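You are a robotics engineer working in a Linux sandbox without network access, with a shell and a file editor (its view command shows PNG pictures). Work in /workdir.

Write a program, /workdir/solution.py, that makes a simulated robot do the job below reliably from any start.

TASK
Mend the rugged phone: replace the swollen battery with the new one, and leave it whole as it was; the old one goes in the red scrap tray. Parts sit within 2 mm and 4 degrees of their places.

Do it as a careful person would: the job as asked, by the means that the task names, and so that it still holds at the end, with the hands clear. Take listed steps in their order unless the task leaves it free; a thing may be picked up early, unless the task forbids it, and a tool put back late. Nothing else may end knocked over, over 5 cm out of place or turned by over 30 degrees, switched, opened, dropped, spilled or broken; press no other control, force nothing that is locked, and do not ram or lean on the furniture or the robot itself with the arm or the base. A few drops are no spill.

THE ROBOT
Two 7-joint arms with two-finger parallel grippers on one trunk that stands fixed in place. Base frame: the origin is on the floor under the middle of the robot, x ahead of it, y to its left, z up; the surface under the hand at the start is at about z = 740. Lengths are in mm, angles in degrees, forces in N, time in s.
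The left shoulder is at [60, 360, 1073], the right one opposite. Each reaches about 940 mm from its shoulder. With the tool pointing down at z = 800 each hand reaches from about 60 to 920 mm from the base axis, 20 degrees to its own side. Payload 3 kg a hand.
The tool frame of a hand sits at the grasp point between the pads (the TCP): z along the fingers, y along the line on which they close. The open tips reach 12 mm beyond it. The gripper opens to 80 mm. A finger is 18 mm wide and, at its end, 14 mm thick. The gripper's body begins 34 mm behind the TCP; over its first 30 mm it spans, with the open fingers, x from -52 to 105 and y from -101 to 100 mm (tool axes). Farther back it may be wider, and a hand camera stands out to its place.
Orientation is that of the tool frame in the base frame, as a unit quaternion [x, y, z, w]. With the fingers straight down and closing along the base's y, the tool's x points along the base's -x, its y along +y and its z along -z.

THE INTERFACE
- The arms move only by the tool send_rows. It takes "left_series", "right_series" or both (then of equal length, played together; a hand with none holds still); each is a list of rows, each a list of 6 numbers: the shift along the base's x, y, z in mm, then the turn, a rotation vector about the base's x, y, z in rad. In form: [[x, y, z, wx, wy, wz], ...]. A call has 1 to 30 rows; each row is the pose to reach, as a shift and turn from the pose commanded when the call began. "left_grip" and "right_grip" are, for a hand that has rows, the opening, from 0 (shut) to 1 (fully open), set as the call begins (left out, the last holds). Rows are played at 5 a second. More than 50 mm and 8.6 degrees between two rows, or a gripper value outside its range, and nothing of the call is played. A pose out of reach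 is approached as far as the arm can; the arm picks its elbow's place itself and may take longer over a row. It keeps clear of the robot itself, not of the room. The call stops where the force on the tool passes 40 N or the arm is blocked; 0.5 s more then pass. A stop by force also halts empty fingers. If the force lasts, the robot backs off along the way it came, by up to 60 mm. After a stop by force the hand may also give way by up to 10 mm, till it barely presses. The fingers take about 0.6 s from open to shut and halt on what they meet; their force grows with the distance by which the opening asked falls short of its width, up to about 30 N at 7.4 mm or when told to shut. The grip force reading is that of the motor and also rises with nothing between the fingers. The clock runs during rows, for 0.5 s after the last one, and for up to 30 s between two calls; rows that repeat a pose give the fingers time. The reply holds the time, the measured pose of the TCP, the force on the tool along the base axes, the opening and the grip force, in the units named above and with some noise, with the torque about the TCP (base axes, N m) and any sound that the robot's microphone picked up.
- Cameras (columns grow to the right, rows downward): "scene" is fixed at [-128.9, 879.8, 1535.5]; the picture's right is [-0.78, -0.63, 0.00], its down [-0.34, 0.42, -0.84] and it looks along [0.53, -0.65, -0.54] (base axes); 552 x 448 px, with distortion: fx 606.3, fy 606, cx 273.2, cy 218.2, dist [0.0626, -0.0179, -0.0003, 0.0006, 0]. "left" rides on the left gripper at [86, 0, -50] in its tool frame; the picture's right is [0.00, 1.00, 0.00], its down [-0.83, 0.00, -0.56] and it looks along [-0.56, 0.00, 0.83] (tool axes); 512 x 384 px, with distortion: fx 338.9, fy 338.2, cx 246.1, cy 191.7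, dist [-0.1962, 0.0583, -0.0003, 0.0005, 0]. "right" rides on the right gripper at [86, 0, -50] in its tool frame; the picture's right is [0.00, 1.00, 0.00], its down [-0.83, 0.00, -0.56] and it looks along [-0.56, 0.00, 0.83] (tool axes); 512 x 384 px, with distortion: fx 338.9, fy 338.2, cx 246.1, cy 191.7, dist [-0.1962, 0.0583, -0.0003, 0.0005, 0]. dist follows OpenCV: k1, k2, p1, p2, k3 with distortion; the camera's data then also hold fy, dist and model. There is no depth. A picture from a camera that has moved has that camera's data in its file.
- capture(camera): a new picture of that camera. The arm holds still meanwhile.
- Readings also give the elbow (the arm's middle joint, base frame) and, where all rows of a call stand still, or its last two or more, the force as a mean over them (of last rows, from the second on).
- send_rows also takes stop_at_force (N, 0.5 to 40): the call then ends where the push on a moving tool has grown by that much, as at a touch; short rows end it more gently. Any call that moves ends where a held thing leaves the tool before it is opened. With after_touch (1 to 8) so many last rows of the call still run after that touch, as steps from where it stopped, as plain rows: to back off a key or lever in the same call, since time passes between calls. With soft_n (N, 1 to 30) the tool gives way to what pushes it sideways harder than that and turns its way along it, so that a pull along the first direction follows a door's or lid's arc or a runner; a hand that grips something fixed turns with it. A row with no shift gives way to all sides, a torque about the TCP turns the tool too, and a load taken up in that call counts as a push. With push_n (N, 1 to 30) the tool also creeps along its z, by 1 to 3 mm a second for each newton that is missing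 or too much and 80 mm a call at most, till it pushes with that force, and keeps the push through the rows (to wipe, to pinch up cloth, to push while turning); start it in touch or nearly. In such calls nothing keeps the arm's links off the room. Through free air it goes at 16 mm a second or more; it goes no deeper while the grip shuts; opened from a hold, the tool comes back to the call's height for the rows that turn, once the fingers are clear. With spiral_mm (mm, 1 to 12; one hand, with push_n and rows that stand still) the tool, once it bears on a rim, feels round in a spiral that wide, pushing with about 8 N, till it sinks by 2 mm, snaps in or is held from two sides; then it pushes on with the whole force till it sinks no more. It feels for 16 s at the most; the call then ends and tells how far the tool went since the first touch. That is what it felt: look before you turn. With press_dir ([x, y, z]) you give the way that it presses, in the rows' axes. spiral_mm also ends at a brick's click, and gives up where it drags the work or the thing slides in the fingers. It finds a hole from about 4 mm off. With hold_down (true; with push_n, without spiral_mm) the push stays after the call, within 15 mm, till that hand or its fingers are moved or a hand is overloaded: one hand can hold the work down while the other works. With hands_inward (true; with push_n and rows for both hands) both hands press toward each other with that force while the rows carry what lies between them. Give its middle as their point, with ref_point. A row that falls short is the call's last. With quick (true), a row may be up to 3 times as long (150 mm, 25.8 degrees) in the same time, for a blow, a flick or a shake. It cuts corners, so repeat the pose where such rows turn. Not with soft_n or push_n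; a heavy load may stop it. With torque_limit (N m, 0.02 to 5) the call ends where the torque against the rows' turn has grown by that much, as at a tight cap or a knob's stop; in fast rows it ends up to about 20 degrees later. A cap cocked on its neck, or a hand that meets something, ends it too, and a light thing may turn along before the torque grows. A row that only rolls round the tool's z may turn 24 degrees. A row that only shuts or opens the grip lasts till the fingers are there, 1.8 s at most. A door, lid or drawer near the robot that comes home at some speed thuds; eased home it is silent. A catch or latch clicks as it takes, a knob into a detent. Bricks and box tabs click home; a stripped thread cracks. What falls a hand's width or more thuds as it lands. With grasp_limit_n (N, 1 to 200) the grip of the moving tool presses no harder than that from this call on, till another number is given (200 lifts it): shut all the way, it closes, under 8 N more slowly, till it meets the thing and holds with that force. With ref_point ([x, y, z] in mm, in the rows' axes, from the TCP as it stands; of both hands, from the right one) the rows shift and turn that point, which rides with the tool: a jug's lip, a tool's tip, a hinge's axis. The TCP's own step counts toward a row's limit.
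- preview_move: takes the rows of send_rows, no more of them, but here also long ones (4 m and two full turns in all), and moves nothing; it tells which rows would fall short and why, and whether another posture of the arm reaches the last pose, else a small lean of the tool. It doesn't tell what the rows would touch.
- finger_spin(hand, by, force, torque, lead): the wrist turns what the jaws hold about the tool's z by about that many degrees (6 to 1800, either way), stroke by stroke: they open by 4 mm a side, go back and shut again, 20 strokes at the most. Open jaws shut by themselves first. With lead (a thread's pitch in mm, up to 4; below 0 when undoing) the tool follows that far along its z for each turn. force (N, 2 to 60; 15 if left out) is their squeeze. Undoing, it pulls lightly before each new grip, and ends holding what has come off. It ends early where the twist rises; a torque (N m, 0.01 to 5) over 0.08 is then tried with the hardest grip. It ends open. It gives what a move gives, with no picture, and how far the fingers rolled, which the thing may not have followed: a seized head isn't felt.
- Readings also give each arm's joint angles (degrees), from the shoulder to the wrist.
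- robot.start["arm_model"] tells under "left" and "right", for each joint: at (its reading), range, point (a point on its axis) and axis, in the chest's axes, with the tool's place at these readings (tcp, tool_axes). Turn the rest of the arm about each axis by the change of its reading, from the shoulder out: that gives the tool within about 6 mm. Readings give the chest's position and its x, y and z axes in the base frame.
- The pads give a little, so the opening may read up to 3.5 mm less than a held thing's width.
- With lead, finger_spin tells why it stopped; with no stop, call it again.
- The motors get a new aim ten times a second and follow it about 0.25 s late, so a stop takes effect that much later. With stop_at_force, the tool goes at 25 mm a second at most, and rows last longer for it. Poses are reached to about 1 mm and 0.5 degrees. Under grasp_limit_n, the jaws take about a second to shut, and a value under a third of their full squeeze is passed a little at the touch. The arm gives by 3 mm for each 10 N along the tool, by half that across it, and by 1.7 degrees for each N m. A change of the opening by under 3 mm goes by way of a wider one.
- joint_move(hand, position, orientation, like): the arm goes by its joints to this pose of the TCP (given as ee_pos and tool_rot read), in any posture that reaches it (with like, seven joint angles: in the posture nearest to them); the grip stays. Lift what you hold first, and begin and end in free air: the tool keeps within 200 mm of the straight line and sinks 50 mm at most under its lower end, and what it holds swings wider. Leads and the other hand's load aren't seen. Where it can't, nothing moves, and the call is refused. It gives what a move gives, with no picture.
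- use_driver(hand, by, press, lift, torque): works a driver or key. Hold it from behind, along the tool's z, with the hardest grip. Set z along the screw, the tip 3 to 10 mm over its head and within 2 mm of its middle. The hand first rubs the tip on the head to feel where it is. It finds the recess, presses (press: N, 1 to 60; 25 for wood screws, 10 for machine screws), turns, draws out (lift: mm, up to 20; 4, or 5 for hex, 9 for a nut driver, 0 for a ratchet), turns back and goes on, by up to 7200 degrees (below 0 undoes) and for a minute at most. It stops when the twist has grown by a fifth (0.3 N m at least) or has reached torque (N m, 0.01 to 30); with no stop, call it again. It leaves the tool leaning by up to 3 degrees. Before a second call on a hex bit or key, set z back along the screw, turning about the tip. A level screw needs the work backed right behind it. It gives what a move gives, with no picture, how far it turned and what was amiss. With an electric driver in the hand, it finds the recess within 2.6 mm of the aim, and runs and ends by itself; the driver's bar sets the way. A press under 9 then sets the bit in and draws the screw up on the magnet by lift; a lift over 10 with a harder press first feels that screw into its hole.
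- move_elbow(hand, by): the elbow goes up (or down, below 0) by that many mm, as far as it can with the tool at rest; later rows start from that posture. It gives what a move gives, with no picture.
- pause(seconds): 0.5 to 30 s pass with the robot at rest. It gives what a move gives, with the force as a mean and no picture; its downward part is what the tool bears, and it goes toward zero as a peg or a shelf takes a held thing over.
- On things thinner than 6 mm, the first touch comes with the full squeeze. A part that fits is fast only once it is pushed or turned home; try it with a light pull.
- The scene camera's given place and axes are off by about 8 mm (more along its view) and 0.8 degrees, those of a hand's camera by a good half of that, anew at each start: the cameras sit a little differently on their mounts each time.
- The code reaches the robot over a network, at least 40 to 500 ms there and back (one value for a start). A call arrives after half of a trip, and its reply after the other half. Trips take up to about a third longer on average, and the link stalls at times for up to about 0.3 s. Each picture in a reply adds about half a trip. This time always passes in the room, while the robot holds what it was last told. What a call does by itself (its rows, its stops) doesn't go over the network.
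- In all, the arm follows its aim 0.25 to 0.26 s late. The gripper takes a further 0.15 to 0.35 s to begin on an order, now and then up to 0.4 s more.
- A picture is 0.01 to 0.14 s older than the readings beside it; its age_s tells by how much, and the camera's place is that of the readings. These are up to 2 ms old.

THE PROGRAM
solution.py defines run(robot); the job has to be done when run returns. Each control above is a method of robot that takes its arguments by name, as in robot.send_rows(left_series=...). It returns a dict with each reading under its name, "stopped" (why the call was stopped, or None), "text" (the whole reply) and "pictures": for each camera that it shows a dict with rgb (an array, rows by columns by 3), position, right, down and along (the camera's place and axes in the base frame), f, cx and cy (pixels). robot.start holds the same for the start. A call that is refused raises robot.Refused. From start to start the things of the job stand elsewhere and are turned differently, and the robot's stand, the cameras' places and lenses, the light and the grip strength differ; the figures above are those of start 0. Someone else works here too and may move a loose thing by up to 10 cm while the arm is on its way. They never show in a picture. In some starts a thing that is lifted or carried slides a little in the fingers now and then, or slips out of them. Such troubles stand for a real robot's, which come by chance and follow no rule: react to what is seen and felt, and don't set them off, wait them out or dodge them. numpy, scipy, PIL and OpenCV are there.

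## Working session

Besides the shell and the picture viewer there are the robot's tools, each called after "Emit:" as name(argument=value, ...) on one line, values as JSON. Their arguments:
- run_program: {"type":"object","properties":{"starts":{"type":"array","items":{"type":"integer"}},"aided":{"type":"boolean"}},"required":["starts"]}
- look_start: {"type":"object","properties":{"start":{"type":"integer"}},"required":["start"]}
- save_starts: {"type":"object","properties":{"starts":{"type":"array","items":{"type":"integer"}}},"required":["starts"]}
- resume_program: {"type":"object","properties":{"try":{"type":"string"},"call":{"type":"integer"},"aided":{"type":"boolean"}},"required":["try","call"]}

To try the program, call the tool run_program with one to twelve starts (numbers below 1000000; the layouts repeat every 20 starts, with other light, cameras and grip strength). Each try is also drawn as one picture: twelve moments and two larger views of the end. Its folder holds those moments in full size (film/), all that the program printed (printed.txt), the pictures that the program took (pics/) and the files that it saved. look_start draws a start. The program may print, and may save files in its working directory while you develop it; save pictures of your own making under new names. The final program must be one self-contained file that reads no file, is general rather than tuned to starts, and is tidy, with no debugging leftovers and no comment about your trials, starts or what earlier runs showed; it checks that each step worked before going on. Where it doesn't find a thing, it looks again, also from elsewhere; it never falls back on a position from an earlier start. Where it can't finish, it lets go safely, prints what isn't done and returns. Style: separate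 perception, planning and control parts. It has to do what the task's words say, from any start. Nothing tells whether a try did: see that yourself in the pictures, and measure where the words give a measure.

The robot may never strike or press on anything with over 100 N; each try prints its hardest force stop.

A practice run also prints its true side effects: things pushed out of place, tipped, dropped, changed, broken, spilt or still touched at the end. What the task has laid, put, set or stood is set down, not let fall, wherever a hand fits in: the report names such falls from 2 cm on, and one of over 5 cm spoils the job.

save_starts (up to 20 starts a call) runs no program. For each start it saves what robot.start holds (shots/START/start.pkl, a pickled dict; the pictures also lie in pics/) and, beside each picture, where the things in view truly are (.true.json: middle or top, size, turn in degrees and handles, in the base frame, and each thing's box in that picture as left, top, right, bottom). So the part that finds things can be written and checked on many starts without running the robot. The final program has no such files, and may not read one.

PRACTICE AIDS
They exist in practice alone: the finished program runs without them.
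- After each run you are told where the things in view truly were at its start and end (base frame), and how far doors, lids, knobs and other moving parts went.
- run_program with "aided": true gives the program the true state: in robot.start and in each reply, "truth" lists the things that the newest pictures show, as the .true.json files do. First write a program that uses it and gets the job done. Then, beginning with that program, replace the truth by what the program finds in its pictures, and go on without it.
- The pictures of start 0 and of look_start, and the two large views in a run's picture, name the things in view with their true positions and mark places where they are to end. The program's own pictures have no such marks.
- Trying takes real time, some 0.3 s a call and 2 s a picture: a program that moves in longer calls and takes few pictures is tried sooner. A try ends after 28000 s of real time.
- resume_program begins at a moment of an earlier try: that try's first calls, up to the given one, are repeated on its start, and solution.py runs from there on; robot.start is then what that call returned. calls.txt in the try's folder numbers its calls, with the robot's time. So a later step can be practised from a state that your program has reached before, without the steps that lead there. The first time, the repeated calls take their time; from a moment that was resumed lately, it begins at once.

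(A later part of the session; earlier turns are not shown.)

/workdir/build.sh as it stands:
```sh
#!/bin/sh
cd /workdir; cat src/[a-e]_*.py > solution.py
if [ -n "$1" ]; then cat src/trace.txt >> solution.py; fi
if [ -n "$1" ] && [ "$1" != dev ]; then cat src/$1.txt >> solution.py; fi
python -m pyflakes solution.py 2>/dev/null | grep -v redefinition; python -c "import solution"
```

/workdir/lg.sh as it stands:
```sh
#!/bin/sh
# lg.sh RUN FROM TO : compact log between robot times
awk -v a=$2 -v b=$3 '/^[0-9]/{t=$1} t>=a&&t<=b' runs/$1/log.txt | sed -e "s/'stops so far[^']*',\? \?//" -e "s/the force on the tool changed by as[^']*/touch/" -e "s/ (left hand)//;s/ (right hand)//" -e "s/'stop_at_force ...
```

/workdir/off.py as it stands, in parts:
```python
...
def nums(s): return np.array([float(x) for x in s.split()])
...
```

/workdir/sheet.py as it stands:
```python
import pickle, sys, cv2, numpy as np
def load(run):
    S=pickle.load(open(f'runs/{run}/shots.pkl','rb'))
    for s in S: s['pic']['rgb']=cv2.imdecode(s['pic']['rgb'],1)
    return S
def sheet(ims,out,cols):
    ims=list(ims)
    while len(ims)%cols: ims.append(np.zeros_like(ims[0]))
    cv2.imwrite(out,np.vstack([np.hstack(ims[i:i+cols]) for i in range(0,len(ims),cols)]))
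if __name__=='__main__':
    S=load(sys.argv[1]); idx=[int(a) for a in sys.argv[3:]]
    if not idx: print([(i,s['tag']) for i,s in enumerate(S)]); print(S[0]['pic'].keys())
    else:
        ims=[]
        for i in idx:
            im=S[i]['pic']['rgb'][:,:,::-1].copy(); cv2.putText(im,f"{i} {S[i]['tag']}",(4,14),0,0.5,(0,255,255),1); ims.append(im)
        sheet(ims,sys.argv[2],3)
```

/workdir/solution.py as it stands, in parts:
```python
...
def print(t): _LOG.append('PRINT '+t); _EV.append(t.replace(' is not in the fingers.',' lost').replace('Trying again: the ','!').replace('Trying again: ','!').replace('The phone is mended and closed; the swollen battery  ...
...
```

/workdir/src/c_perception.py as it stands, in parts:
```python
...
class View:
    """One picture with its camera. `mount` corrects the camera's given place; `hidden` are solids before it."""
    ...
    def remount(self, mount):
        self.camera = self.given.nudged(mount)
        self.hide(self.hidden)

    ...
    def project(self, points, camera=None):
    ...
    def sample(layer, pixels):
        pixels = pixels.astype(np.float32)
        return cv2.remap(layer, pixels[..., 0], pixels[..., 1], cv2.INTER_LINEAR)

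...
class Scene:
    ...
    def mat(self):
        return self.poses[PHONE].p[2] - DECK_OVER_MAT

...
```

```bash
cd /workdir && ./lg.sh 029_start111 112 135 170; echo ...; grep -n "DROP swol" runs/029_start111/log.txt; n=$(grep -n "DROP swol" runs/029_start111/log.txt | tail -1 | cut -d: -f1); sed -n "$((n-3)),\$p" runs/029_start111/log.txt | cut -c1-200 | grep -v "^[0-9]" | head -70; cat crop.py off.py
```

```text
112.4 park/pick/loosen  d=[0.0 0.0 0.0] -> [518.9 25.1 782.0] [-0.2 0.0 0.7] F[-0.0 -0.0 -0.2] w=45.9 c=0 
113.8 park/pick/lift  d=[0.0 0.0 18.0] -> [518.9 24.6 801.2] [-0.2 0.0 0.7] F[-0.6 1.0 -0.4] w=45.9 c=0 
   #17   hold seal lid change [-0.2 0.2 0.2 -0.0 0.0 0.0] part [518.2 24.9 788.0] yaw 0.7 tilt 0.2 q=0.99
115.6 park/carry {saf: 4} d=[10.0 -19.9 -0.3] -> [527.7 5.7 799.3] [-0.1 0.0 0.7] F[-0.6 0.3 -0.5] w=45.9 c=0 
   DROP seal #18
117.2 park/carry  d=[0.0 0.0 0.0] -> [528.0 5.9 800.2] [-0.2 0.0 0.5] F[0.2 -0.2 0.0] w=51.6 c=0 
119.2 park/carry  d=[0.0 0.0 0.0] -> [528.0 4.8 802.8] [-0.3 -0.1 0.5] F[-0.6 -0.6 2.5] w=13.5 c=0 
120.2 park/carry/lay_over {saf: 2} d=[0.0 0.0 -37.2] -> [528.2 3.9 803.5] [-0.7 -0.2 0.3] F[0.0 -3.3 2.1] w=13.2 c=0 ['stopped in row 2: touch']
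122.0 park/carry/lay_over  d=[0.0 0.0 1.0] -> [527.7 5.3 803.2] [-0.1 -0.1 0.3] F[-0.0 0.0 -0.0] w=38.1 c=0 
124.3 park/carry/lay_over {saf: 3} d=[-0.2 25.0 -0.0] -> [529.8 28.9 804.6] [-0.2 -0.1 0.3] F[0.1 -0.5 0.9] w=38.1 c=0 
125.9 park/carry/lay_over  d=[0.0 0.0 0.0] -> [529.8 28.9 803.6] [-0.2 -0.2 0.3] F[-0.0 0.0 0.0] w=50.1 c=0 
PRINT Trying again: the seal lid is not in the fingers.
127.3 put_down_safely/stand_aside  d=[-0.2 0.2 60.0] -> [526.8 29.8 864.7] [-0.2 -0.2 0.3] F[1.1 0.1 0.6] w=50.1 c=0 
128.5 put_down_safely/stand_aside  d=[0.0 0.0 74.7] -> [527.4 28.9 938.5] [-0.2 -0.2 0.3] F[-0.1 -0.6 -0.4] w=50.1 c=0 
133.6 survey  d=[-68.1 -430.9 -31.4] -> [483.0 23.8 1098.0] [0.3 20.3 0.2] F[0.1 0.2 0.2] w=79.7 c=0 
   #18   survey scrap tray [452.3 -109.8 748.4] yaw 0.1 tilt 0.0; back cover [554.7 104.1 748.4] yaw 0.0 tilt 0.0; seal lid [529.4 1.3 766.3] yaw 0.4 tilt 41.6; new batte
STEP ('check', 'seal lid')
...
140:   DROP swol #29
175:   DROP swol #36
   PIC 35 scrap/pick/lift c=0
   hold swollen battery change [-0.1 -0.5 0.8 -0.0 -0.0 0.4] part [491.1 -34.2 787.1] yaw 0.8 tilt 0.2 q=0.81
   DROP swol #36
PRINT Trying again: the swollen battery is not in the fingers.
   PIC 36 survey c=0
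   survey scrap tray [452.4 -109.9 748.4] yaw 0.2 tilt 0.0; back cover [554.7 104.1 748.4] yaw 0.0 tilt 0.0; seal lid [567.2 -65.0 748.4] yaw 0.1 tilt 0.0; swollen battery MISSING; new battery [453.8 
   PIC 37 survey c=0
   survey swollen battery [530.4 37.9 754.3] yaw -88.5 tilt 16.8
STEP ('check', 'swollen battery')
   PIC 38 inspect c=0
   examine swollen battery None q=0.00
   PIC 39 inspect/survey c=0
   survey swollen battery [523.6 34.7 780.5] yaw -87.2 tilt 12.5
   PIC 40 inspect c=0
   examine swollen battery None q=0.00
   PIC 41 inspect c=0
   examine swollen battery None q=0.00
   PIC 42 inspect c=0
   examine swollen battery None q=0.00
   PIC 43 inspect/survey c=0
   survey swollen battery [465.2 14.8 774.6] yaw 90.7 tilt 56.7
   PIC 44 inspect c=0
   examine swollen battery None q=0.00
   PIC 45 inspect c=0
   examine swollen battery None q=0.00
PRINT Trying again: the swollen battery can't be made out.
   PIC 46 survey c=0
   survey scrap tray [452.4 -109.9 748.4] yaw 0.2 tilt 0.0; back cover [554.7 104.1 748.4] yaw 0.0 tilt 0.0; seal lid [567.2 -65.0 748.4] yaw 0.1 tilt 0.0; swollen battery [521.4 21.4 752.8] yaw -179.
STEP ('check', 'swollen battery')
   PIC 47 inspect c=0
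   examine swollen battery None q=0.00
   PIC 48 inspect/survey c=0
   survey swollen battery [524.7 22.8 765.8] yaw 179.8 tilt 52.6
   PIC 49 inspect c=0
   examine swollen battery None q=0.00
   PIC 50 inspect c=0
   examine swollen battery None q=0.00
   PIC 51 inspect c=0
   examine swollen battery None q=0.00
   PIC 52 inspect/survey c=0
   survey swollen battery [484.5 72.7 760.5] yaw -15.7 tilt 15.1
   PIC 53 inspect c=0
   examine swollen battery None q=0.00
from off import *
ims=[]
for a in sys.argv[1:]:
    run,i=a.split(':'); s=load(run)[int(i)]; im=s['pic']['rgb'][:,:,::-1].copy(); cv2.putText(im,f"{run[-2:]}:{i} {s['tag']}",(4,14),0,0.5,(0,255,255),1); ims.append(im)
sheet(ims,'my/s1.png',3)
"""offline access to the shots of dev runs"""
import re, glob, pickle, sys, time, cv2, numpy as np
for f in 'a_geometry b_models c_perception d_planning'.split(): exec(open(f'/workdir/src/{f}.py').read())
from sheet import load, sheet
BY={t.name:t for t in (COVER,LID,OLD_BATTERY,NEW_BATTERY,TRAY,PHONE)}
def nums(s): return np.array([float(x) for x in s.split()])
def tool_of(s): return Pose(s['tool'][0],Rotation.from_quat(s['tool'][1]))
def view_of(s): return View(s['pic'],s['mount'],[] if s['holding'] else finger_solids(tool_of(s),s['opening']))
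def holds(run):
    """(index, shot, part, hold expected from the pick)"""
    S=load(run); out=[]; first=True
    for l in open(f'runs/{run}/log.txt'):
        if l.startswith('   PIC'): i=int(l.split()[1])
        if l.startswith('   grip'): first=True
        m=re.match(r'   hold (.*) change \[(.*?)\] part \[(.*?)\] yaw (\S+) tilt (\S+)',l)
        if m:
            part=BY[m[1]]; ch=nums(m[2]); t=tool_of(S[i])
            if first:
                r=t.r*DOWN.inv(); p=nums(m[3])-r.apply(ch[:3]); exp=Pose(p,r).inverse()@t; first=False
            out.append((i,S[i],part,exp))
    return out
def draw(view,thing,pose,im=None,col=(255,0,255),k=1):
    if im is None: im=cv2.resize((view.rgb[:,:,::-1]*255).astype(np.uint8),None,fx=k,fy=k,interpolation=cv2.INTER_CUBIC)
    seen,px,n,_=edges_in_sight(view,thing.edges,pose)
    for p in px: cv2.circle(im,tuple(np.round((p+.5)*k-.5).astype(int)),1,col,-1)
    return im
def scene_at(run,upto):
    """scene as the log knew it before picture `upto`"""
    sc=Scene(); sc.inside=[]; sc.rests=None
    for l in open(f'runs/{run}/log.txt'):
        if l.startswith('   PIC') and int(l.split()[1])>=upto: break
        m=re.match(r'   (?:examine|confirm|mount \[.*?\]) (.*?) \[(.*?)\] yaw (\S+) tilt (\S+)',l)
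        if m:
            t=BY[m[1]]; sc.poses[t]=Pose.level(*nums(m[2]),float(m[3]))
            if t is NEW_BATTERY and sc.rests is None: sc.rests=sc.poses[t]
    p=sc.poses[PHONE]; sc.poses[BOARD]=Pose.level(p.p[0]+6,p.p[1],740,0)
    return sc
def ps(p): return 'None' if p is None else f'{p.p.round(1)} yaw {p.yaw:.1f} tilt {p.tilt:.1f}'
```

```bash
cd /workdir && python crop.py 029_start111:36 029_start111:37 029_start111:38 029_start111:40 029_start111:46 029_start111:53; n=$(grep -n "DROP swol" runs/029_start111/log.txt | tail -1 | cut -d: -f1); sed -n "$((n-3)),$((n+8))p" runs/029_start111/log.txt | cut -c1-200
```

```text
   PIC 35 scrap/pick/lift c=0
   hold swollen battery change [-0.1 -0.5 0.8 -0.0 -0.0 0.4] part [491.1 -34.2 787.1] yaw 0.8 tilt 0.2 q=0.81
262.8 scrap/carry {'stop_at_force': 4} d=[3.0 92.1 -0.2] -> [492.6 64.5 801.4] [-0.1 -0.6 -89.6] F[0.4 0.3 -0.4] w=57.4 c=0 
   DROP swol #36
264.2 scrap/carry  d=[0.0 0.0 0.0] -> [493.2 64.0 800.7] [-0.2 -0.4 -89.6] F[0.1 -0.1 0.0] w=64.2 c=0 
266.4 scrap/carry  d=[0.0 0.0 0.0] -> [493.2 64.0 800.7] [-0.2 -0.4 -89.6] F[0.2 -0.1 0.0] w=0.2 c=0 
PRINT Trying again: the swollen battery is not in the fingers.
267.6 put_down_safely/stand_aside  d=[0.3 0.4 60.0] -> [495.1 64.6 860.5] [-0.2 -0.4 -89.6] F[-0.3 -0.8 0.5] w=0.2 c=0 
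268.8 put_down_safely/stand_aside  d=[0.0 0.0 78.9] -> [493.5 65.8 941.8] [-0.2 -0.5 -89.5] F[0.1 -0.4 0.3] w=0.2 c=0 
273.8 survey  d=[-68.1 -431.2 -31.7] -> [483.2 19.6 1096.7] [0.2 20.0 -0.2] F[-0.2 0.2 -0.8] w=80.0 c=0 
274.8 survey  d=[-1.2 4.0 2.2] -> [482.0 25.3 1099.0] [0.1 20.0 -0.2] F[0.5 0.2 -0.5] w=80.0 c=0 
   PIC 36 survey c=0
```

View /workdir/my/s1.png

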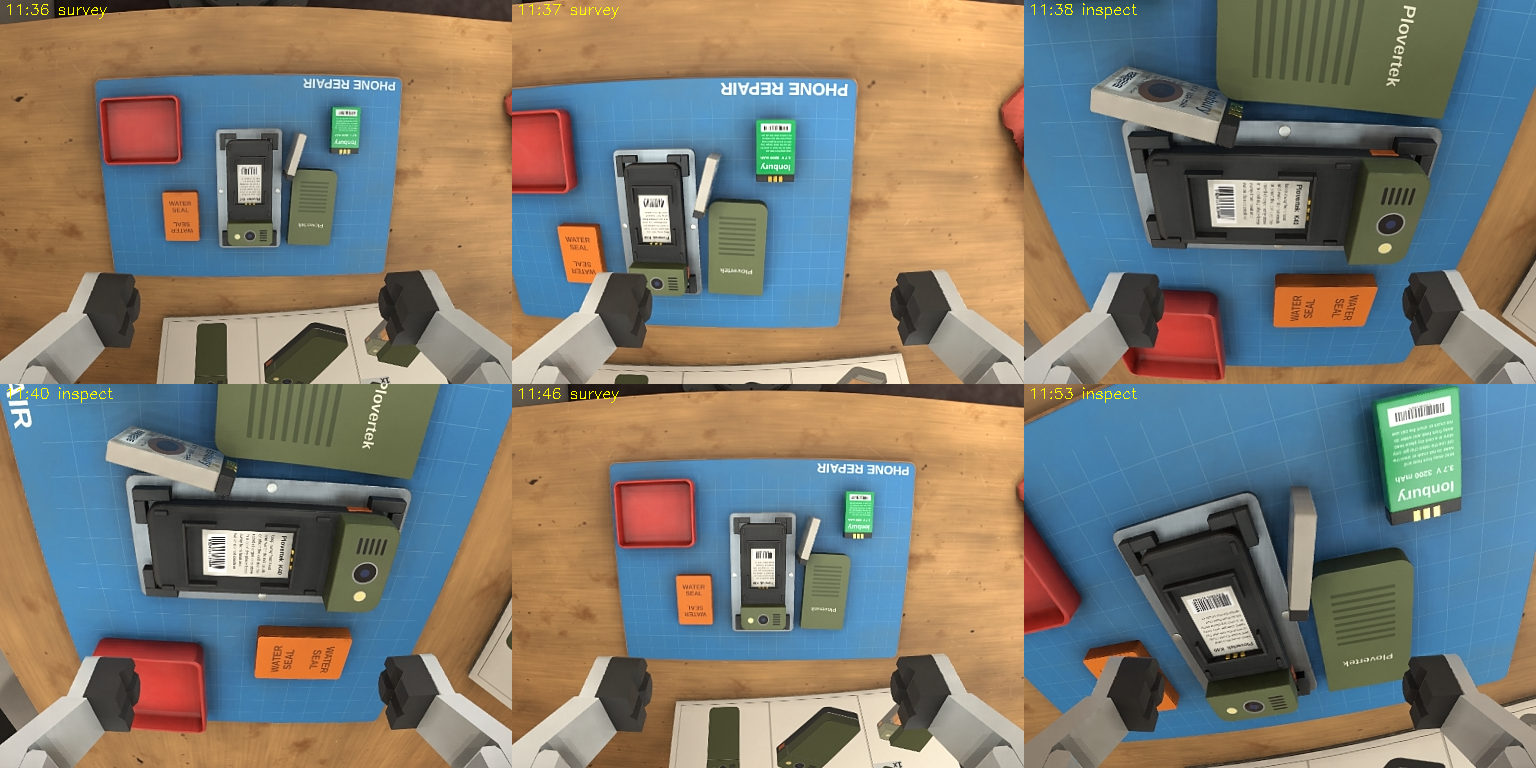

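```bash
cd /workdir && ./build.sh dev
```

```text
(no output)
```

Emit:
run_program(starts=[200,201,202,203,204,205,206,207,208,209,210,211])

```text
start 200: the program ran to its end; ended at 300 s after 175 calls; force stops 0; side effects: none; picture: runs/030_start200/film.png
truly, at the start (base frame, mm): new battery middle [403.0, 195.0, 762.0], turned -90.0 degrees; phone back cover middle [467.0, 75.0, 771.0], turned -90.0 degrees; scrap red top [401.0, -60.0, 753.0], turned -90.0 degrees; rugged phone leaflet middle [794.0, 96.0, 873.0], turned -97.0 degrees; rugged phone middle [483.0, 75.0, 766.0], turned -90.0 degrees; red staff t-shirt middle [402.0, 581.0, 782.0]; red scrap tray middle [401.0, -60.0, 760.0], turned -90.0 degrees; phone repair board middle [473.0, 75.0, 750.0], turned -90.0 degrees
truly, at the end (base frame, mm): phone back cover middle [467.0, 75.0, 771.0], turned -90.0 degrees; swollen battery middle [401.0, -60.0, 758.0], turned -90.0 degrees; scrap red top [401.0, -60.0, 753.0], turned -90.0 degrees
spiral | unconfirmed back #43 | OK cpu 30

start 201: the program ran to its end; ended at 256 s after 165 calls; force stops 0; side effects: none; picture: runs/030_start201/film.png
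truly, at the start (base frame, mm): new battery middle [403.0, 45.0, 762.0], turned -90.0 degrees; phone back cover middle [467.0, -75.0, 771.0], turned -90.0 degrees; scrap red top [401.0, -210.0, 753.0], turned -90.0 degrees; red scrap tray middle [401.0, -210.0, 760.0], turned -90.0 degrees; rugged phone leaflet middle [773.0, -88.0, 873.0], turned -97.0 degrees; rugged phone middle [483.0, -75.0, 766.0], turned -90.0 degrees; phone repair board middle [473.0, -75.0, 750.0], turned -90.0 degrees
truly, at the end (base frame, mm): phone back cover middle [467.0, -75.0, 771.0], turned -90.0 degrees; swollen battery middle [401.0, -209.0, 758.0], turned -90.0 degrees; scrap red top [401.0, -210.0, 753.0], turned -90.0 degrees; red staff t-shirt middle [402.0, 431.0, 782.0]
OK cpu 22

start 202: the program ran to its end; ended at 264 s after 176 calls; force stops 0; side effects: none; picture: runs/030_start202/film.png
truly, at the start (base frame, mm): new battery middle [453.0, 245.0, 762.0], turned -90.0 degrees; phone back cover middle [517.0, 125.0, 771.0], turned -90.0 degrees; scrap red top [451.0, -10.0, 753.0], turned -90.0 degrees; red scrap tray middle [451.0, -10.0, 760.0], turned -90.0 degrees; red staff t-shirt middle [452.0, 631.0, 782.0]; rugged phone middle [533.0, 125.0, 766.0], turned -90.0 degrees; phone repair board middle [523.0, 125.0, 750.0], turned -90.0 degrees; rugged phone leaflet middle [796.0, 225.0, 873.0], turned -89.0 degrees
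truly, at the end (base frame, mm): phone back cover middle [517.0, 125.0, 771.0], turned -90.0 degrees; swollen battery middle [451.0, -11.0, 758.0], turned -90.0 degrees; scrap red top [451.0, -10.0, 753.0], turned -90.0 degrees; red staff t-shirt middle [452.0, 631.0, 782.0]
spiral | unconfirmed seal #36 | spiral | OK cpu 36

start 203: the program ran to its end; ended at 26 s after 12 calls; force stops 0; side effects: none; picture: runs/030_start203/film.png
truly, at the start (base frame, mm): new battery middle [453.0, 95.0, 762.0], turned -90.0 degrees; phone back cover middle [517.0, -25.0, 771.0], turned -90.0 degrees; scrap red top [451.0, -160.0, 753.0], turned -90.0 degrees; red scrap tray middle [451.0, -160.0, 760.0], turned -90.0 degrees; rugged phone leaflet middle [796.0, 75.0, 873.0], turned -87.0 degrees; rugged phone middle [533.0, -25.0, 766.0], turned -90.0 degrees; red staff t-shirt middle [452.0, 481.0, 782.0]; phone repair board middle [523.0, -25.0, 750.0], turned -90.0 degrees
truly, at the end (base frame, mm): new battery middle [453.0, 95.0, 762.0], turned -90.0 degrees; phone back cover middle [517.0, -25.0, 771.0], turned -90.0 degrees; scrap red top [451.0, -160.0, 753.0], turned -90.0 degrees; red staff t-shirt middle [452.0, 481.0, 782.0]
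Stopped: the phone is nowhere to be seen. Still to do: put the swollen battery in the scrap tray; fit the new battery; fit the seal lid; fit the back cover. cpu 6

start 204: the program ran to its end; ended at 272 s after 175 calls; force stops 0; side effects: none; picture: runs/030_start204/film.png
truly, at the start (base frame, mm): new battery middle [403.0, 95.0, 762.0], turned -90.0 degrees; phone back cover middle [467.0, -25.0, 771.0], turned -90.0 degrees; scrap red top [401.0, -160.0, 753.0], turned -90.0 degrees; rugged phone middle [483.0, -25.0, 766.0], turned -90.0 degrees; phone repair board middle [473.0, -25.0, 750.0], turned -90.0 degrees; red staff t-shirt middle [402.0, 481.0, 782.0]; red scrap tray middle [401.0, -160.0, 760.0], turned -90.0 degrees; rugged phone leaflet middle [812.0, -63.0, 873.0], turned -96.0 degrees
truly, at the end (base frame, mm): new battery middle [466.0, -26.0, 769.0], turned -90.0 degrees; phone back cover middle [467.0, -25.0, 771.0], turned -90.0 degrees; swollen battery middle [401.0, -160.0, 758.0], turned -90.0 degrees; scrap red top [401.0, -160.0, 753.0], turned -90.0 degrees; red staff t-shirt middle [402.0, 481.0, 782.0]
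spiral | unconfirmed back #43 | OK cpu 45

start 205: the program ran to its end; ended at 300 s after 168 calls; force stops 0; side effects: none; picture: runs/030_start205/film.png
truly, at the start (base frame, mm): new battery middle [403.0, 145.0, 762.0], turned -90.0 degrees; phone back cover middle [467.0, 25.0, 771.0], turned -90.0 degrees; scrap red top [401.0, -110.0, 753.0], turned -90.0 degrees; rugged phone leaflet middle [781.0, 138.0, 873.0], turned -97.0 degrees; rugged phone middle [483.0, 25.0, 766.0], turned -90.0 degrees; phone repair board middle [473.0, 25.0, 750.0], turned -90.0 degrees; red scrap tray middle [401.0, -110.0, 760.0], turned -90.0 degrees; red staff t-shirt middle [402.0, 531.0, 782.0]
truly, at the end (base frame, mm): phone back cover middle [467.0, 25.0, 771.0], turned -90.0 degrees; swollen battery middle [401.0, -110.0, 758.0], turned -90.0 degrees; scrap red top [401.0, -110.0, 753.0], turned -90.0 degrees; red staff t-shirt middle [402.0, 531.0, 782.0]
slid seal [-0.1 -2.7 -0.0] | OK cpu 30

start 206: the program ran to its end; ended at 270 s after 167 calls; force stops 0; side effects: none; picture: runs/030_start206/film.png
truly, at the start (base frame, mm): new battery middle [503.0, 195.0, 762.0], turned -90.0 degrees; phone back cover middle [567.0, 75.0, 771.0], turned -90.0 degrees; scrap red top [557.0, -24.0, 753.0], turned 100.0 degrees; rugged phone middle [583.0, 75.0, 766.0], turned -90.0 degrees; phone repair board middle [573.0, 75.0, 750.0], turned -90.0 degrees; red scrap tray middle [557.0, -24.0, 760.0], turned 100.0 degrees; rugged phone leaflet middle [905.0, 54.0, 873.0], turned -87.0 degrees; red staff t-shirt middle [502.0, 581.0, 782.0]
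truly, at the end (base frame, mm): phone back cover middle [567.0, 76.0, 771.0], turned -90.0 degrees; swollen battery middle [557.0, -23.0, 758.0], turned -80.0 degrees; scrap red top [557.0, -24.0, 753.0], turned 100.0 degrees; red staff t-shirt middle [502.0, 581.0, 782.0]
slid back [-0.3 -2.6 4.1] | slid seal [0.1 -2.6 0.0] | slid back [-0.4 -7.8 3.6] | OK cpu 42

start 207: the program ran to its end; ended at 328 s after 205 calls; force stops 0; side effects: none; picture: runs/030_start207/film.png
truly, at the start (base frame, mm): new battery middle [403.0, 95.0, 762.0], turned -90.0 degrees; phone back cover middle [467.0, -25.0, 771.0], turned -90.0 degrees; scrap red top [401.0, -160.0, 753.0], turned -90.0 degrees; rugged phone middle [483.0, -25.0, 766.0], turned -90.0 degrees; red scrap tray middle [401.0, -160.0, 760.0], turned -90.0 degrees; rugged phone leaflet middle [779.0, 90.0, 873.0], turned -77.0 degrees; phone repair board middle [473.0, -25.0, 750.0], turned -90.0 degrees
truly, at the end (base frame, mm): new battery middle [466.0, -26.0, 769.0], turned -90.0 degrees; phone back cover middle [467.0, -25.0, 771.0], turned -90.0 degrees; swollen battery middle [402.0, -160.0, 758.0], turned -90.0 degrees; scrap red top [401.0, -160.0, 753.0], turned -90.0 degrees; red staff t-shirt middle [402.0, 481.0, 782.0]
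!new battery lost | OK cpu 38

start 208: the program ran to its end; ended at 310 s after 180 calls; force stops 0; side effects: none; picture: runs/030_start208/film.png
truly, at the start (base frame, mm): new battery middle [403.0, 45.0, 762.0], turned -90.0 degrees; phone back cover middle [467.0, -75.0, 771.0], turned -90.0 degrees; scrap red top [401.0, -210.0, 753.0], turned -90.0 degrees; red scrap tray middle [401.0, -210.0, 760.0], turned -90.0 degrees; rugged phone middle [483.0, -75.0, 766.0], turned -90.0 degrees; rugged phone leaflet middle [758.0, -20.0, 873.0], turned -97.0 degrees; phone repair board middle [473.0, -75.0, 750.0], turned -90.0 degrees; red staff t-shirt middle [402.0, 431.0, 782.0]
truly, at the end (base frame, mm): phone back cover middle [466.0, -77.0, 771.0], turned -90.0 degrees; swollen battery middle [400.0, -212.0, 758.0], turned -90.0 degrees; scrap red top [401.0, -211.0, 753.0], turned -90.0 degrees; red staff t-shirt middle [402.0, 431.0, 782.0]
slid swol [-1.0 -2.2 0.0] | spiral | unconfirmed seal #36 | spiral | OK cpu 53

start 209: the program ran to its end; ended at 259 s after 167 calls; force stops 0; side effects: none; picture: runs/030_start209/film.png
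truly, at the start (base frame, mm): new battery middle [453.0, 245.0, 762.0], turned -90.0 degrees; phone back cover middle [517.0, 125.0, 771.0], turned -90.0 degrees; scrap red top [580.0, 228.0, 753.0], turned -8.0 degrees; red scrap tray middle [580.0, 228.0, 760.0], turned -8.0 degrees; rugged phone middle [533.0, 125.0, 766.0], turned -90.0 degrees; phone repair board middle [523.0, 125.0, 750.0], turned -90.0 degrees; red staff t-shirt middle [452.0, 631.0, 782.0]
truly, at the end (base frame, mm): phone back cover middle [517.0, 125.0, 771.0], turned -90.0 degrees; swollen battery middle [592.0, 222.0, 758.0], turned 171.0 degrees; scrap red top [580.0, 228.0, 753.0], turned -8.0 degrees; red staff t-shirt middle [452.0, 631.0, 782.0]
slid swol ? | !swollen battery lost | OK cpu 27

start 210: the program ran to its end; ended at 259 s after 168 calls; force stops 0; side effects: none; picture: runs/030_start210/film.png
truly, at the start (base frame, mm): new battery middle [453.0, 195.0, 762.0], turned -90.0 degrees; phone back cover middle [517.0, 75.0, 771.0], turned -90.0 degrees; scrap red top [451.0, -60.0, 753.0], turned -90.0 degrees; red scrap tray middle [451.0, -60.0, 760.0], turned -90.0 degrees; rugged phone middle [533.0, 75.0, 766.0], turned -90.0 degrees; phone repair board middle [523.0, 75.0, 750.0], turned -90.0 degrees; red staff t-shirt middle [452.0, 581.0, 782.0]; rugged phone leaflet middle [875.0, 112.0, 873.0], turned -89.0 degrees
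truly, at the end (base frame, mm): phone back cover middle [517.0, 75.0, 771.0], turned -90.0 degrees; swollen battery middle [448.0, -60.0, 758.0], turned -90.0 degrees; scrap red top [451.0, -60.0, 753.0], turned -90.0 degrees
OK cpu 37

start 211: the program ran to its end; ended at 292 s after 171 calls; force stops 0; side effects: none; picture: runs/030_start211/film.png
truly, at the start (base frame, mm): new battery middle [453.0, 145.0, 762.0], turned -90.0 degrees; phone back cover middle [517.0, 25.0, 771.0], turned -90.0 degrees; scrap red top [451.0, -110.0, 753.0], turned -90.0 degrees; rugged phone leaflet middle [819.0, 108.0, 873.0], turned -86.0 degrees; rugged phone middle [533.0, 25.0, 766.0], turned -90.0 degrees; red scrap tray middle [451.0, -110.0, 760.0], turned -90.0 degrees; red staff t-shirt middle [452.0, 531.0, 782.0]; phone repair board middle [523.0, 25.0, 750.0], turned -90.0 degrees
truly, at the end (base frame, mm): phone back cover middle [517.0, 25.0, 771.0], turned -90.0 degrees; swollen battery middle [450.0, -110.0, 758.0], turned -90.0 degrees; scrap red top [451.0, -110.0, 753.0], turned -90.0 degrees; red staff t-shirt middle [452.0, 531.0, 782.0]
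spiral | spiral | OK cpu 23
```

```bash
cd /workdir && cat runs/030_start203/log.txt | cut -c1-180; python crop.py 030_start203:0 030_start203:1 030_start203:2 030_start203:3; ls runs/030_start203/pics
```

```text
1.4 find_board/stand_aside  d=[0.0 0.0 60.0] -> [606.2 224.9 1134.6] [0.0 0.0 0.0] F[-0.6 -0.6 -0.4] w=80.3 c=2 
6.2 calibrate_camera  d=[4.5 269.5 32.3] -> [485.0 -19.1 1099.6] [-0.0 20.0 -0.1] F[-0.1 0.9 -0.3] w=80.1 c=2 
   PIC 0 calibrate_camera c=2
11.0 calibrate_camera  d=[-11.9 109.1 -106.6] -> [475.7 87.8 992.6] [-0.1 20.0 -0.1] F[-0.4 -0.3 0.3] w=80.1 c=2 
   PIC 1 calibrate_camera c=2
14.8 calibrate_camera  d=[-2.7 -217.8 0.3] -> [471.5 -131.0 995.8] [0.3 20.0 0.5] F[-0.3 -0.6 -0.6] w=80.1 c=2 
   PIC 2 calibrate_camera c=2
17.4 calibrate_camera  d=[91.4 111.1 -3.1] -> [564.3 -17.7 991.7] [-0.1 20.3 -0.1] F[0.0 0.0 0.5] w=80.1 c=2 
   PIC 3 calibrate_camera c=2
PRINT Stopped: the phone is nowhere to be seen. Still to do: put the swollen battery in the scrap tray; fit the new battery; fit the seal lid; fit the back cover.
22.8 put_down_safely/stand_aside  d=[20.8 0.1 56.3] -> [584.5 -18.9 1048.7] [-0.0 20.1 -0.1] F[0.5 0.1 0.6] w=80.1 c=2 
000_left.json
000_left.png
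000_right.json
000_right.png
000_scene.json
000_scene.png
005_right.json
005_right.png
007_right.json
007_right.png
010_right.json
010_right.png
012_right.json
012_right.png
```

View /workdir/my/s1.png

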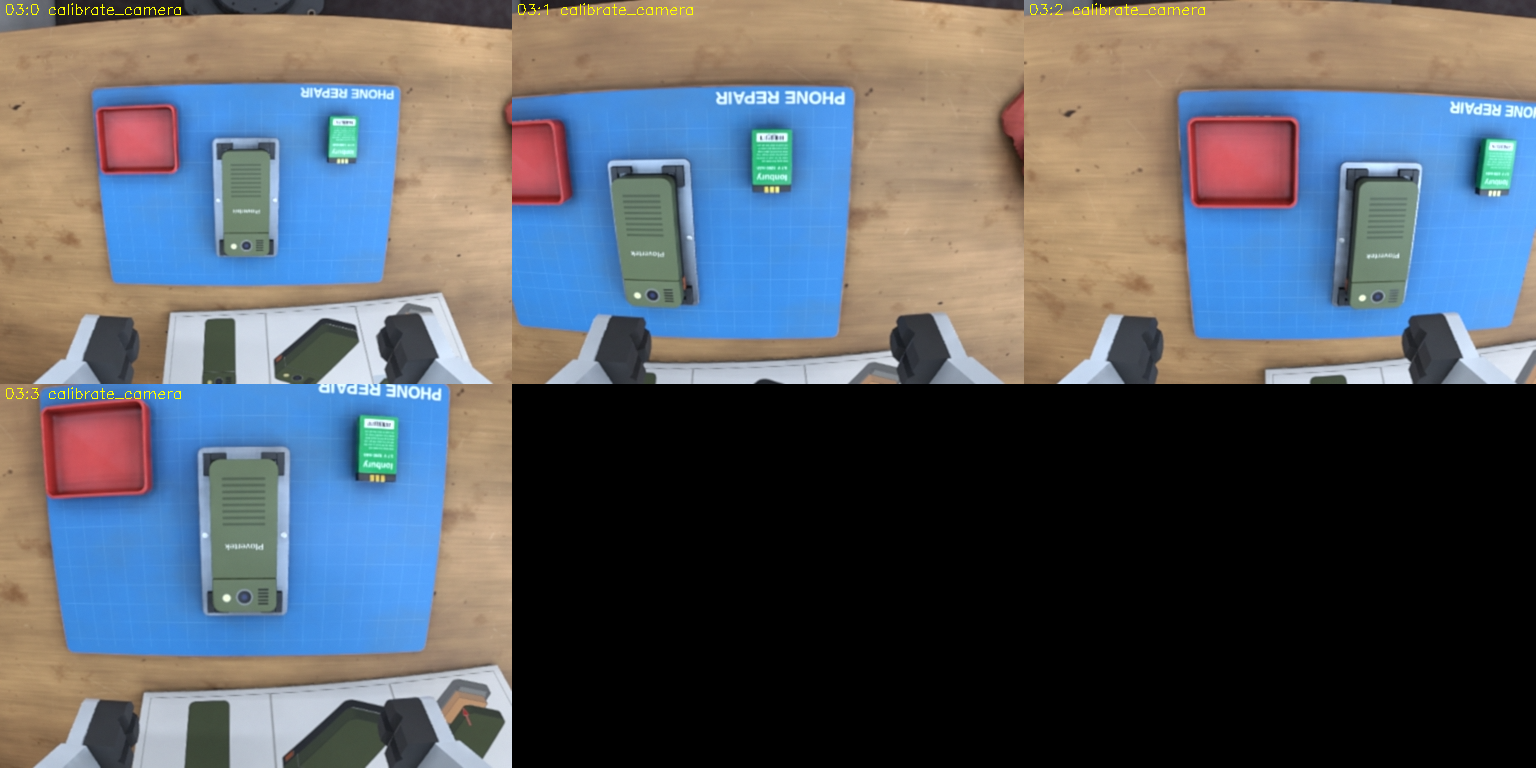

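```bash
cd /workdir && cat > f9.py <<'EOF'
from off import *
import os
rows=[]
for run in sorted(os.listdir('runs')):
    if not os.path.exists(f'runs/{run}/shots.pkl') or not os.path.exists(f'runs/{run}/log.txt'): continue
    try: S=load(run)
    except Exception as e: continue
    s=S[0]
    if 'calib' not in s['tag'] and 'find' not in s['tag']: continue
    v=View(s['pic'])
    m=re.search(r'mount \[(.*?)\] phone \[(.*?)\]',open(f'runs/{run}/log.txt').read())
    if m: ph=nums(m[2]); v.remount(nums(m[1]))
    elif run.endswith('203'): ph=np.array([517,-25,764.])
    else: continue
    def col(p):
        px=v.project(np.array(p)+ph+np.array([[dx,dy,0] for dx in (-2,0,2) for dy in (-2,0,2)]))
        return np.median(v.sample(v.rgb,px[None])[0],0)
    def hsv(c): return cv2.cvtColor(c[None,None].astype(np.float32),cv2.COLOR_RGB2HSV)[0,0]
    im=v.rgb
    fin=np.median(np.vstack([im[365:380,45:60].reshape(-1,3),im[365:380,440:455].reshape(-1,3)]),0)
    ol=col([42,0,14]); mat=col([80,100,-15]); 
    print(run,'olive',hsv(ol).round(2),'mat',mat.round(2),hsv(mat).round(2),'finger',fin.round(2),(fin/fin[1]).round(2))
EOF
python f9.py | awk '!seen[substr($1,5)]++'; ls shots | head -50 | tr '\n' ' '
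```

```text
018_start40 olive [73.    0.26  0.48] mat [0.31 0.55 0.75] [207.55   0.59   0.75] finger [0.67 0.66 0.64] [1.02 1.   0.98]
019_start41 olive [73.65  0.29  0.47] mat [0.32 0.56 0.74] [205.99   0.57   0.74] finger [0.67 0.66 0.64] [1.01 1.   0.97]
019_start42 olive [73.13  0.29  0.4 ] mat [0.26 0.47 0.66] [207.74   0.61   0.66] finger [0.53 0.52 0.51] [1.02 1.   0.97]
019_start43 olive [79.11  0.28  0.44] mat [0.28 0.52 0.72] [207.7    0.61   0.72] finger [0.62 0.64 0.63] [0.97 1.   0.99]
019_start44 olive [86.59  0.23  0.46] mat [0.3  0.53 0.73] [208.45   0.6    0.73] finger [0.53 0.54 0.54] [0.98 1.   1.01]
019_start45 olive [86.83  0.25  0.4 ] mat [0.25 0.48 0.69] [209.19   0.64   0.69] finger [0.52 0.53 0.54] [0.98 1.   1.01]
019_start46 olive [87.67  0.23  0.44] mat [0.27 0.5  0.69] [207.9    0.6    0.69] finger [0.56 0.59 0.59] [0.95 1.   1.  ]
019_start47 olive [64.56  0.29  0.48] mat [0.33 0.57 0.78] [207.86   0.57   0.78] finger [0.56 0.53 0.52] [1.06 1.   0.98]
019_start48 olive [76.06  0.31  0.38] mat [0.24 0.44 0.58] [204.73   0.58   0.58] finger [0.52 0.53 0.5 ] [0.99 1.   0.95]
019_start49 olive [86.21  0.23  0.45] mat [0.76 0.33 0.33] [359.48   0.57   0.76] finger [0.55 0.56 0.58] [0.97 1.   1.03]
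019_start50 olive [74.43  0.29  0.38] mat [0.24 0.44 0.62] [208.71   0.61   0.62] finger [0.53 0.53 0.52] [0.99 1.   0.98]
020_start51 olive [71.79  0.27  0.45] mat [0.29 0.49 0.66] [207.42   0.56   0.66] finger [0.59 0.6  0.58] [0.99 1.   0.97]
020_start52 olive [68.37  0.26  0.49] mat [0.32 0.56 0.77] [208.56   0.59   0.77] finger [0.65 0.62 0.61] [1.04 1.   0.98]
020_start53 olive [89.33  0.24  0.47] mat [0.3  0.55 0.8 ] [209.61   0.63   0.8 ] finger [0.59 0.61 0.63] [0.97 1.   1.03]
020_start54 olive [72.04  0.24  0.55] mat [0.37 0.62 0.84] [208.52   0.56   0.84] finger [0.62 0.6  0.6 ] [1.02 1.   0.99]
020_start55 olive [72.73  0.23  0.47] mat [0.31 0.52 0.72] [208.64   0.57   0.72] finger [0.54 0.53 0.51] [1.03 1.   0.97]
020_start56 olive [57.42  0.33  0.48] mat [0.36 0.57 0.75] [207.53   0.52   0.75] finger [0.74 0.68 0.65] [1.09 1.   0.95]
026_start101 olive [72.16  0.29  0.49] mat [0.31 0.54 0.72] [205.96   0.57   0.72] finger [0.58 0.57 0.54] [1.01 1.   0.95]
027_start102 olive [62.49  0.28  0.33] mat [0.21 0.36 0.49] [207.62   0.57   0.49] finger [0.45 0.43 0.4 ] [1.06 1.   0.95]
027_start103 olive [88.99  0.22  0.42] mat [0.27 0.52 0.76] [209.62   0.64   0.76] finger [0.6  0.63 0.66] [0.96 1.   1.06]
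027_start106 olive [84.18  0.24  0.53] mat [0.34 0.62 0.9 ] [210.49   0.63   0.9 ] finger [0.69 0.7  0.73] [0.99 1.   1.04]
027_start107 olive [60.2   0.27  0.49] mat [0.34 0.55 0.75] [208.34   0.55   0.75] finger [0.75 0.7  0.68] [1.07 1.   0.97]
027_start108 olive [67.08  0.3   0.49] mat [0.32 0.54 0.68] [204.42   0.53   0.68] finger [0.67 0.66 0.63] [1.02 1.   0.94]
027_start109 olive [80.49  0.25  0.4 ] mat [0.68 0.28 0.28] [0.55 0.59 0.68] finger [0.48 0.48 0.48] [1. 1. 1.]
027_start110 olive [85.43  0.23  0.43] mat [0.28 0.5  0.71] [208.7    0.61   0.71] finger [0.54 0.56 0.56] [0.96 1.   1.01]
028_start111 olive [72.31  0.29  0.45] mat [0.31 0.53 0.69] [205.01   0.55   0.69] finger [0.53 0.5  0.45] [1.06 1.   0.9 ]
028_start112 olive [88.18  0.24  0.36] mat [0.22 0.42 0.61] [208.48   0.64   0.61] finger [0.46 0.48 0.48] [0.97 1.   1.  ]
028_start114 olive [74.54  0.22  0.47] mat [0.31 0.51 0.72] [210.05   0.57   0.72] finger [0.63 0.63 0.64] [1.01 1.   1.02]
028_start115 olive [69.76  0.34  0.39] mat [0.26 0.47 0.62] [204.88   0.58   0.62] finger [0.48 0.46 0.41] [1.04 1.   0.9 ]
030_start200 olive [63.49  0.27  0.53] mat [0.38 0.61 0.8 ] [206.95   0.53   0.8 ] finger [0.7  0.67 0.64] [1.05 1.   0.96]
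030_start201 olive [68.58  0.28  0.4 ] mat [0.25 0.44 0.6 ] [207.88   0.58   0.6 ] finger [0.57 0.56 0.55] [1.03 1.   0.98]
030_start202 olive [63.28  0.29  0.4 ] mat [0.27 0.46 0.62] [207.03   0.56   0.62] finger [0.57 0.55 0.52] [1.04 1.   0.94]
030_start203 olive [116.3    0.17   0.52] mat [0.3  0.61 0.95] [211.47   0.68   0.95] finger [0.76 0.82 0.9 ] [0.93 1.   1.1 ]
030_start204 olive [87.18  0.2   0.52] mat [0.33 0.59 0.83] [209.35   0.6    0.83] finger [0.7  0.72 0.74] [0.98 1.   1.03]
030_start205 olive [73.46  0.21  0.36] mat [0.24 0.42 0.61] [211.     0.61   0.61] finger [0.45 0.44 0.45] [1.03 1.   1.03]
030_start206 olive [67.94  0.31  0.38] mat [0.27 0.47 0.63] [207.44   0.56   0.63] finger [0.54 0.51 0.48] [1.04 1.   0.94]
030_start207 olive [75.5   0.28  0.42] mat [0.26 0.48 0.67] [207.65   0.61   0.67] finger [0.61 0.61 0.6 ] [0.99 1.   0.98]
030_start208 olive [100.21   0.22   0.44] mat [0.26 0.52 0.78] [210.54   0.66   0.78] finger [0.54 0.57 0.62] [0.94 1.   1.08]
030_start209 olive [66.27  0.28  0.45] mat [0.83 0.33 0.31] [2.71 0.63 0.83] finger [0.65 0.63 0.6 ] [1.04 1.   0.95]
030_start210 olive [86.67  0.23  0.46] mat [0.27 0.49 0.69] [208.97   0.61   0.69] finger [0.53 0.54 0.54] [0.97 1.   0.99]
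030_start211 olive [66.38  0.27  0.47] mat [0.34 0.55 0.72] [206.69   0.53   0.72] finger [0.63 0.6  0.58] [1.04 1.   0.97]
0 1 10 11 12 13 14 15 16 17 18 19 2 3 4 5 6 7 8 9 
```

Emit:
save_starts(starts=[300,301,302,303,304,305,306,307,308,309,310,311,312,313,314,315,316,317,318,319])

```text
shots/300: start.pkl, pics/000_scene.true.json, pics/000_right.true.json, pics/000_left.true.json
shots/301: start.pkl, pics/000_scene.true.json, pics/000_right.true.json, pics/000_left.true.json
shots/302: start.pkl, pics/000_scene.true.json, pics/000_right.true.json, pics/000_left.true.json
shots/303: start.pkl, pics/000_scene.true.json, pics/000_right.true.json, pics/000_left.true.json
shots/304: start.pkl, pics/000_scene.true.json, pics/000_right.true.json, pics/000_left.true.json
shots/305: start.pkl, pics/000_scene.true.json, pics/000_right.true.json, pics/000_left.true.json
shots/306: start.pkl, pics/000_scene.true.json, pics/000_right.true.json, pics/000_left.true.json
shots/307: start.pkl, pics/000_scene.true.json, pics/000_right.true.json, pics/000_left.true.json
shots/308: start.pkl, pics/000_scene.true.json, pics/000_right.true.json, pics/000_left.true.json
shots/309: start.pkl, pics/000_scene.true.json, pics/000_right.true.json, pics/000_left.true.json
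shots/310: start.pkl, pics/000_scene.true.json, pics/000_right.true.json, pics/000_left.true.json
shots/311: start.pkl, pics/000_scene.true.json, pics/000_right.true.json, pics/000_left.true.json
shots/312: start.pkl, pics/000_scene.true.json, pics/000_right.true.json, pics/000_left.true.json
shots/313: start.pkl, pics/000_scene.true.json, pics/000_right.true.json, pics/000_left.true.json
shots/314: start.pkl, pics/000_scene.true.json, pics/000_right.true.json, pics/000_left.true.json
shots/315: start.pkl, pics/000_scene.true.json, pics/000_right.true.json, pics/000_left.true.json
shots/316: start.pkl, pics/000_scene.true.json, pics/000_right.true.json, pics/000_left.true.json
shots/317: start.pkl, pics/000_scene.true.json, pics/000_right.true.json, pics/000_left.true.json
shots/318: start.pkl, pics/000_scene.true.json, pics/000_right.true.json, pics/000_left.true.json
shots/319: start.pkl, pics/000_scene.true.json, pics/000_right.true.json, pics/000_left.true.json
```

Emit:
save_starts(starts=[320,321,322,323,324,325,326,327,328,329,330,331,332,333,334,335,336,337,338,339])

```text
shots/320: start.pkl, pics/000_scene.true.json, pics/000_right.true.json, pics/000_left.true.json
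shots/321: start.pkl, pics/000_scene.true.json, pics/000_right.true.json, pics/000_left.true.json
shots/322: start.pkl, pics/000_scene.true.json, pics/000_right.true.json, pics/000_left.true.json
shots/323: start.pkl, pics/000_scene.true.json, pics/000_right.true.json, pics/000_left.true.json
shots/324: start.pkl, pics/000_scene.true.json, pics/000_right.true.json, pics/000_left.true.json
shots/325: start.pkl, pics/000_scene.true.json, pics/000_right.true.json, pics/000_left.true.json
shots/326: start.pkl, pics/000_scene.true.json, pics/000_right.true.json, pics/000_left.true.json
shots/327: start.pkl, pics/000_scene.true.json, pics/000_right.true.json, pics/000_left.true.json
shots/328: start.pkl, pics/000_scene.true.json, pics/000_right.true.json, pics/000_left.true.json
shots/329: start.pkl, pics/000_scene.true.json, pics/000_right.true.json, pics/000_left.true.json
shots/330: start.pkl, pics/000_scene.true.json, pics/000_right.true.json, pics/000_left.true.json
shots/331: start.pkl, pics/000_scene.true.json, pics/000_right.true.json, pics/000_left.true.json
shots/332: start.pkl, pics/000_scene.true.json, pics/000_right.true.json, pics/000_left.true.json
shots/333: start.pkl, pics/000_scene.true.json, pics/000_right.true.json, pics/000_left.true.json
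shots/334: start.pkl, pics/000_scene.true.json, pics/000_right.true.json, pics/000_left.true.json
shots/335: start.pkl, pics/000_scene.true.json, pics/000_right.true.json, pics/000_left.true.json
shots/336: start.pkl, pics/000_scene.true.json, pics/000_right.true.json, pics/000_left.true.json
shots/337: start.pkl, pics/000_scene.true.json, pics/000_right.true.json, pics/000_left.true.json
shots/338: start.pkl, pics/000_scene.true.json, pics/000_right.true.json, pics/000_left.true.json
shots/339: start.pkl, pics/000_scene.true.json, pics/000_right.true.json, pics/000_left.true.json
```

Emit:
save_starts(starts=[340,341,342,343,344,345,346,347,348,349,350,351,352,353,354,355,356,357,358,359])

```text
shots/340: start.pkl, pics/000_scene.true.json, pics/000_right.true.json, pics/000_left.true.json
shots/341: start.pkl, pics/000_scene.true.json, pics/000_right.true.json, pics/000_left.true.json
shots/342: start.pkl, pics/000_scene.true.json, pics/000_right.true.json, pics/000_left.true.json
shots/343: start.pkl, pics/000_scene.true.json, pics/000_right.true.json, pics/000_left.true.json
shots/344: start.pkl, pics/000_scene.true.json, pics/000_right.true.json, pics/000_left.true.json
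shots/345: start.pkl, pics/000_scene.true.json, pics/000_right.true.json, pics/000_left.true.json
shots/346: start.pkl, pics/000_scene.true.json, pics/000_right.true.json, pics/000_left.true.json
shots/347: start.pkl, pics/000_scene.true.json, pics/000_right.true.json, pics/000_left.true.json
shots/348: start.pkl, pics/000_scene.true.json, pics/000_right.true.json, pics/000_left.true.json
shots/349: start.pkl, pics/000_scene.true.json, pics/000_right.true.json, pics/000_left.true.json
shots/350: start.pkl, pics/000_scene.true.json, pics/000_right.true.json, pics/000_left.true.json
shots/351: start.pkl, pics/000_scene.true.json, pics/000_right.true.json, pics/000_left.true.json
shots/352: start.pkl, pics/000_scene.true.json, pics/000_right.true.json, pics/000_left.true.json
shots/353: start.pkl, pics/000_scene.true.json, pics/000_right.true.json, pics/000_left.true.json
shots/354: start.pkl, pics/000_scene.true.json, pics/000_right.true.json, pics/000_left.true.json
shots/355: start.pkl, pics/000_scene.true.json, pics/000_right.true.json, pics/000_left.true.json
shots/356: start.pkl, pics/000_scene.true.json, pics/000_right.true.json, pics/000_left.true.json
shots/357: start.pkl, pics/000_scene.true.json, pics/000_right.true.json, pics/000_left.true.json
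shots/358: start.pkl, pics/000_scene.true.json, pics/000_right.true.json, pics/000_left.true.json
shots/359: start.pkl, pics/000_scene.true.json, pics/000_right.true.json, pics/000_left.true.json
```

```bash
cd /workdir && cat > f10.py <<'EOF'
from off import *
import os
ids=sorted(int(x) for x in os.listdir('shots'))
ims=[]
for n in ids:
    if n<300: continue
    st=pickle.load(open(f'shots/{n}/start.pkl','rb'))
    ims.append(cv2.resize(st['pictures']['right']['rgb'][:,:,::-1],(160,120),interpolation=cv2.INTER_AREA))
sheet(ims,'my/s1.png',10)
EOF
python f10.py
```

```text
(no output)
```

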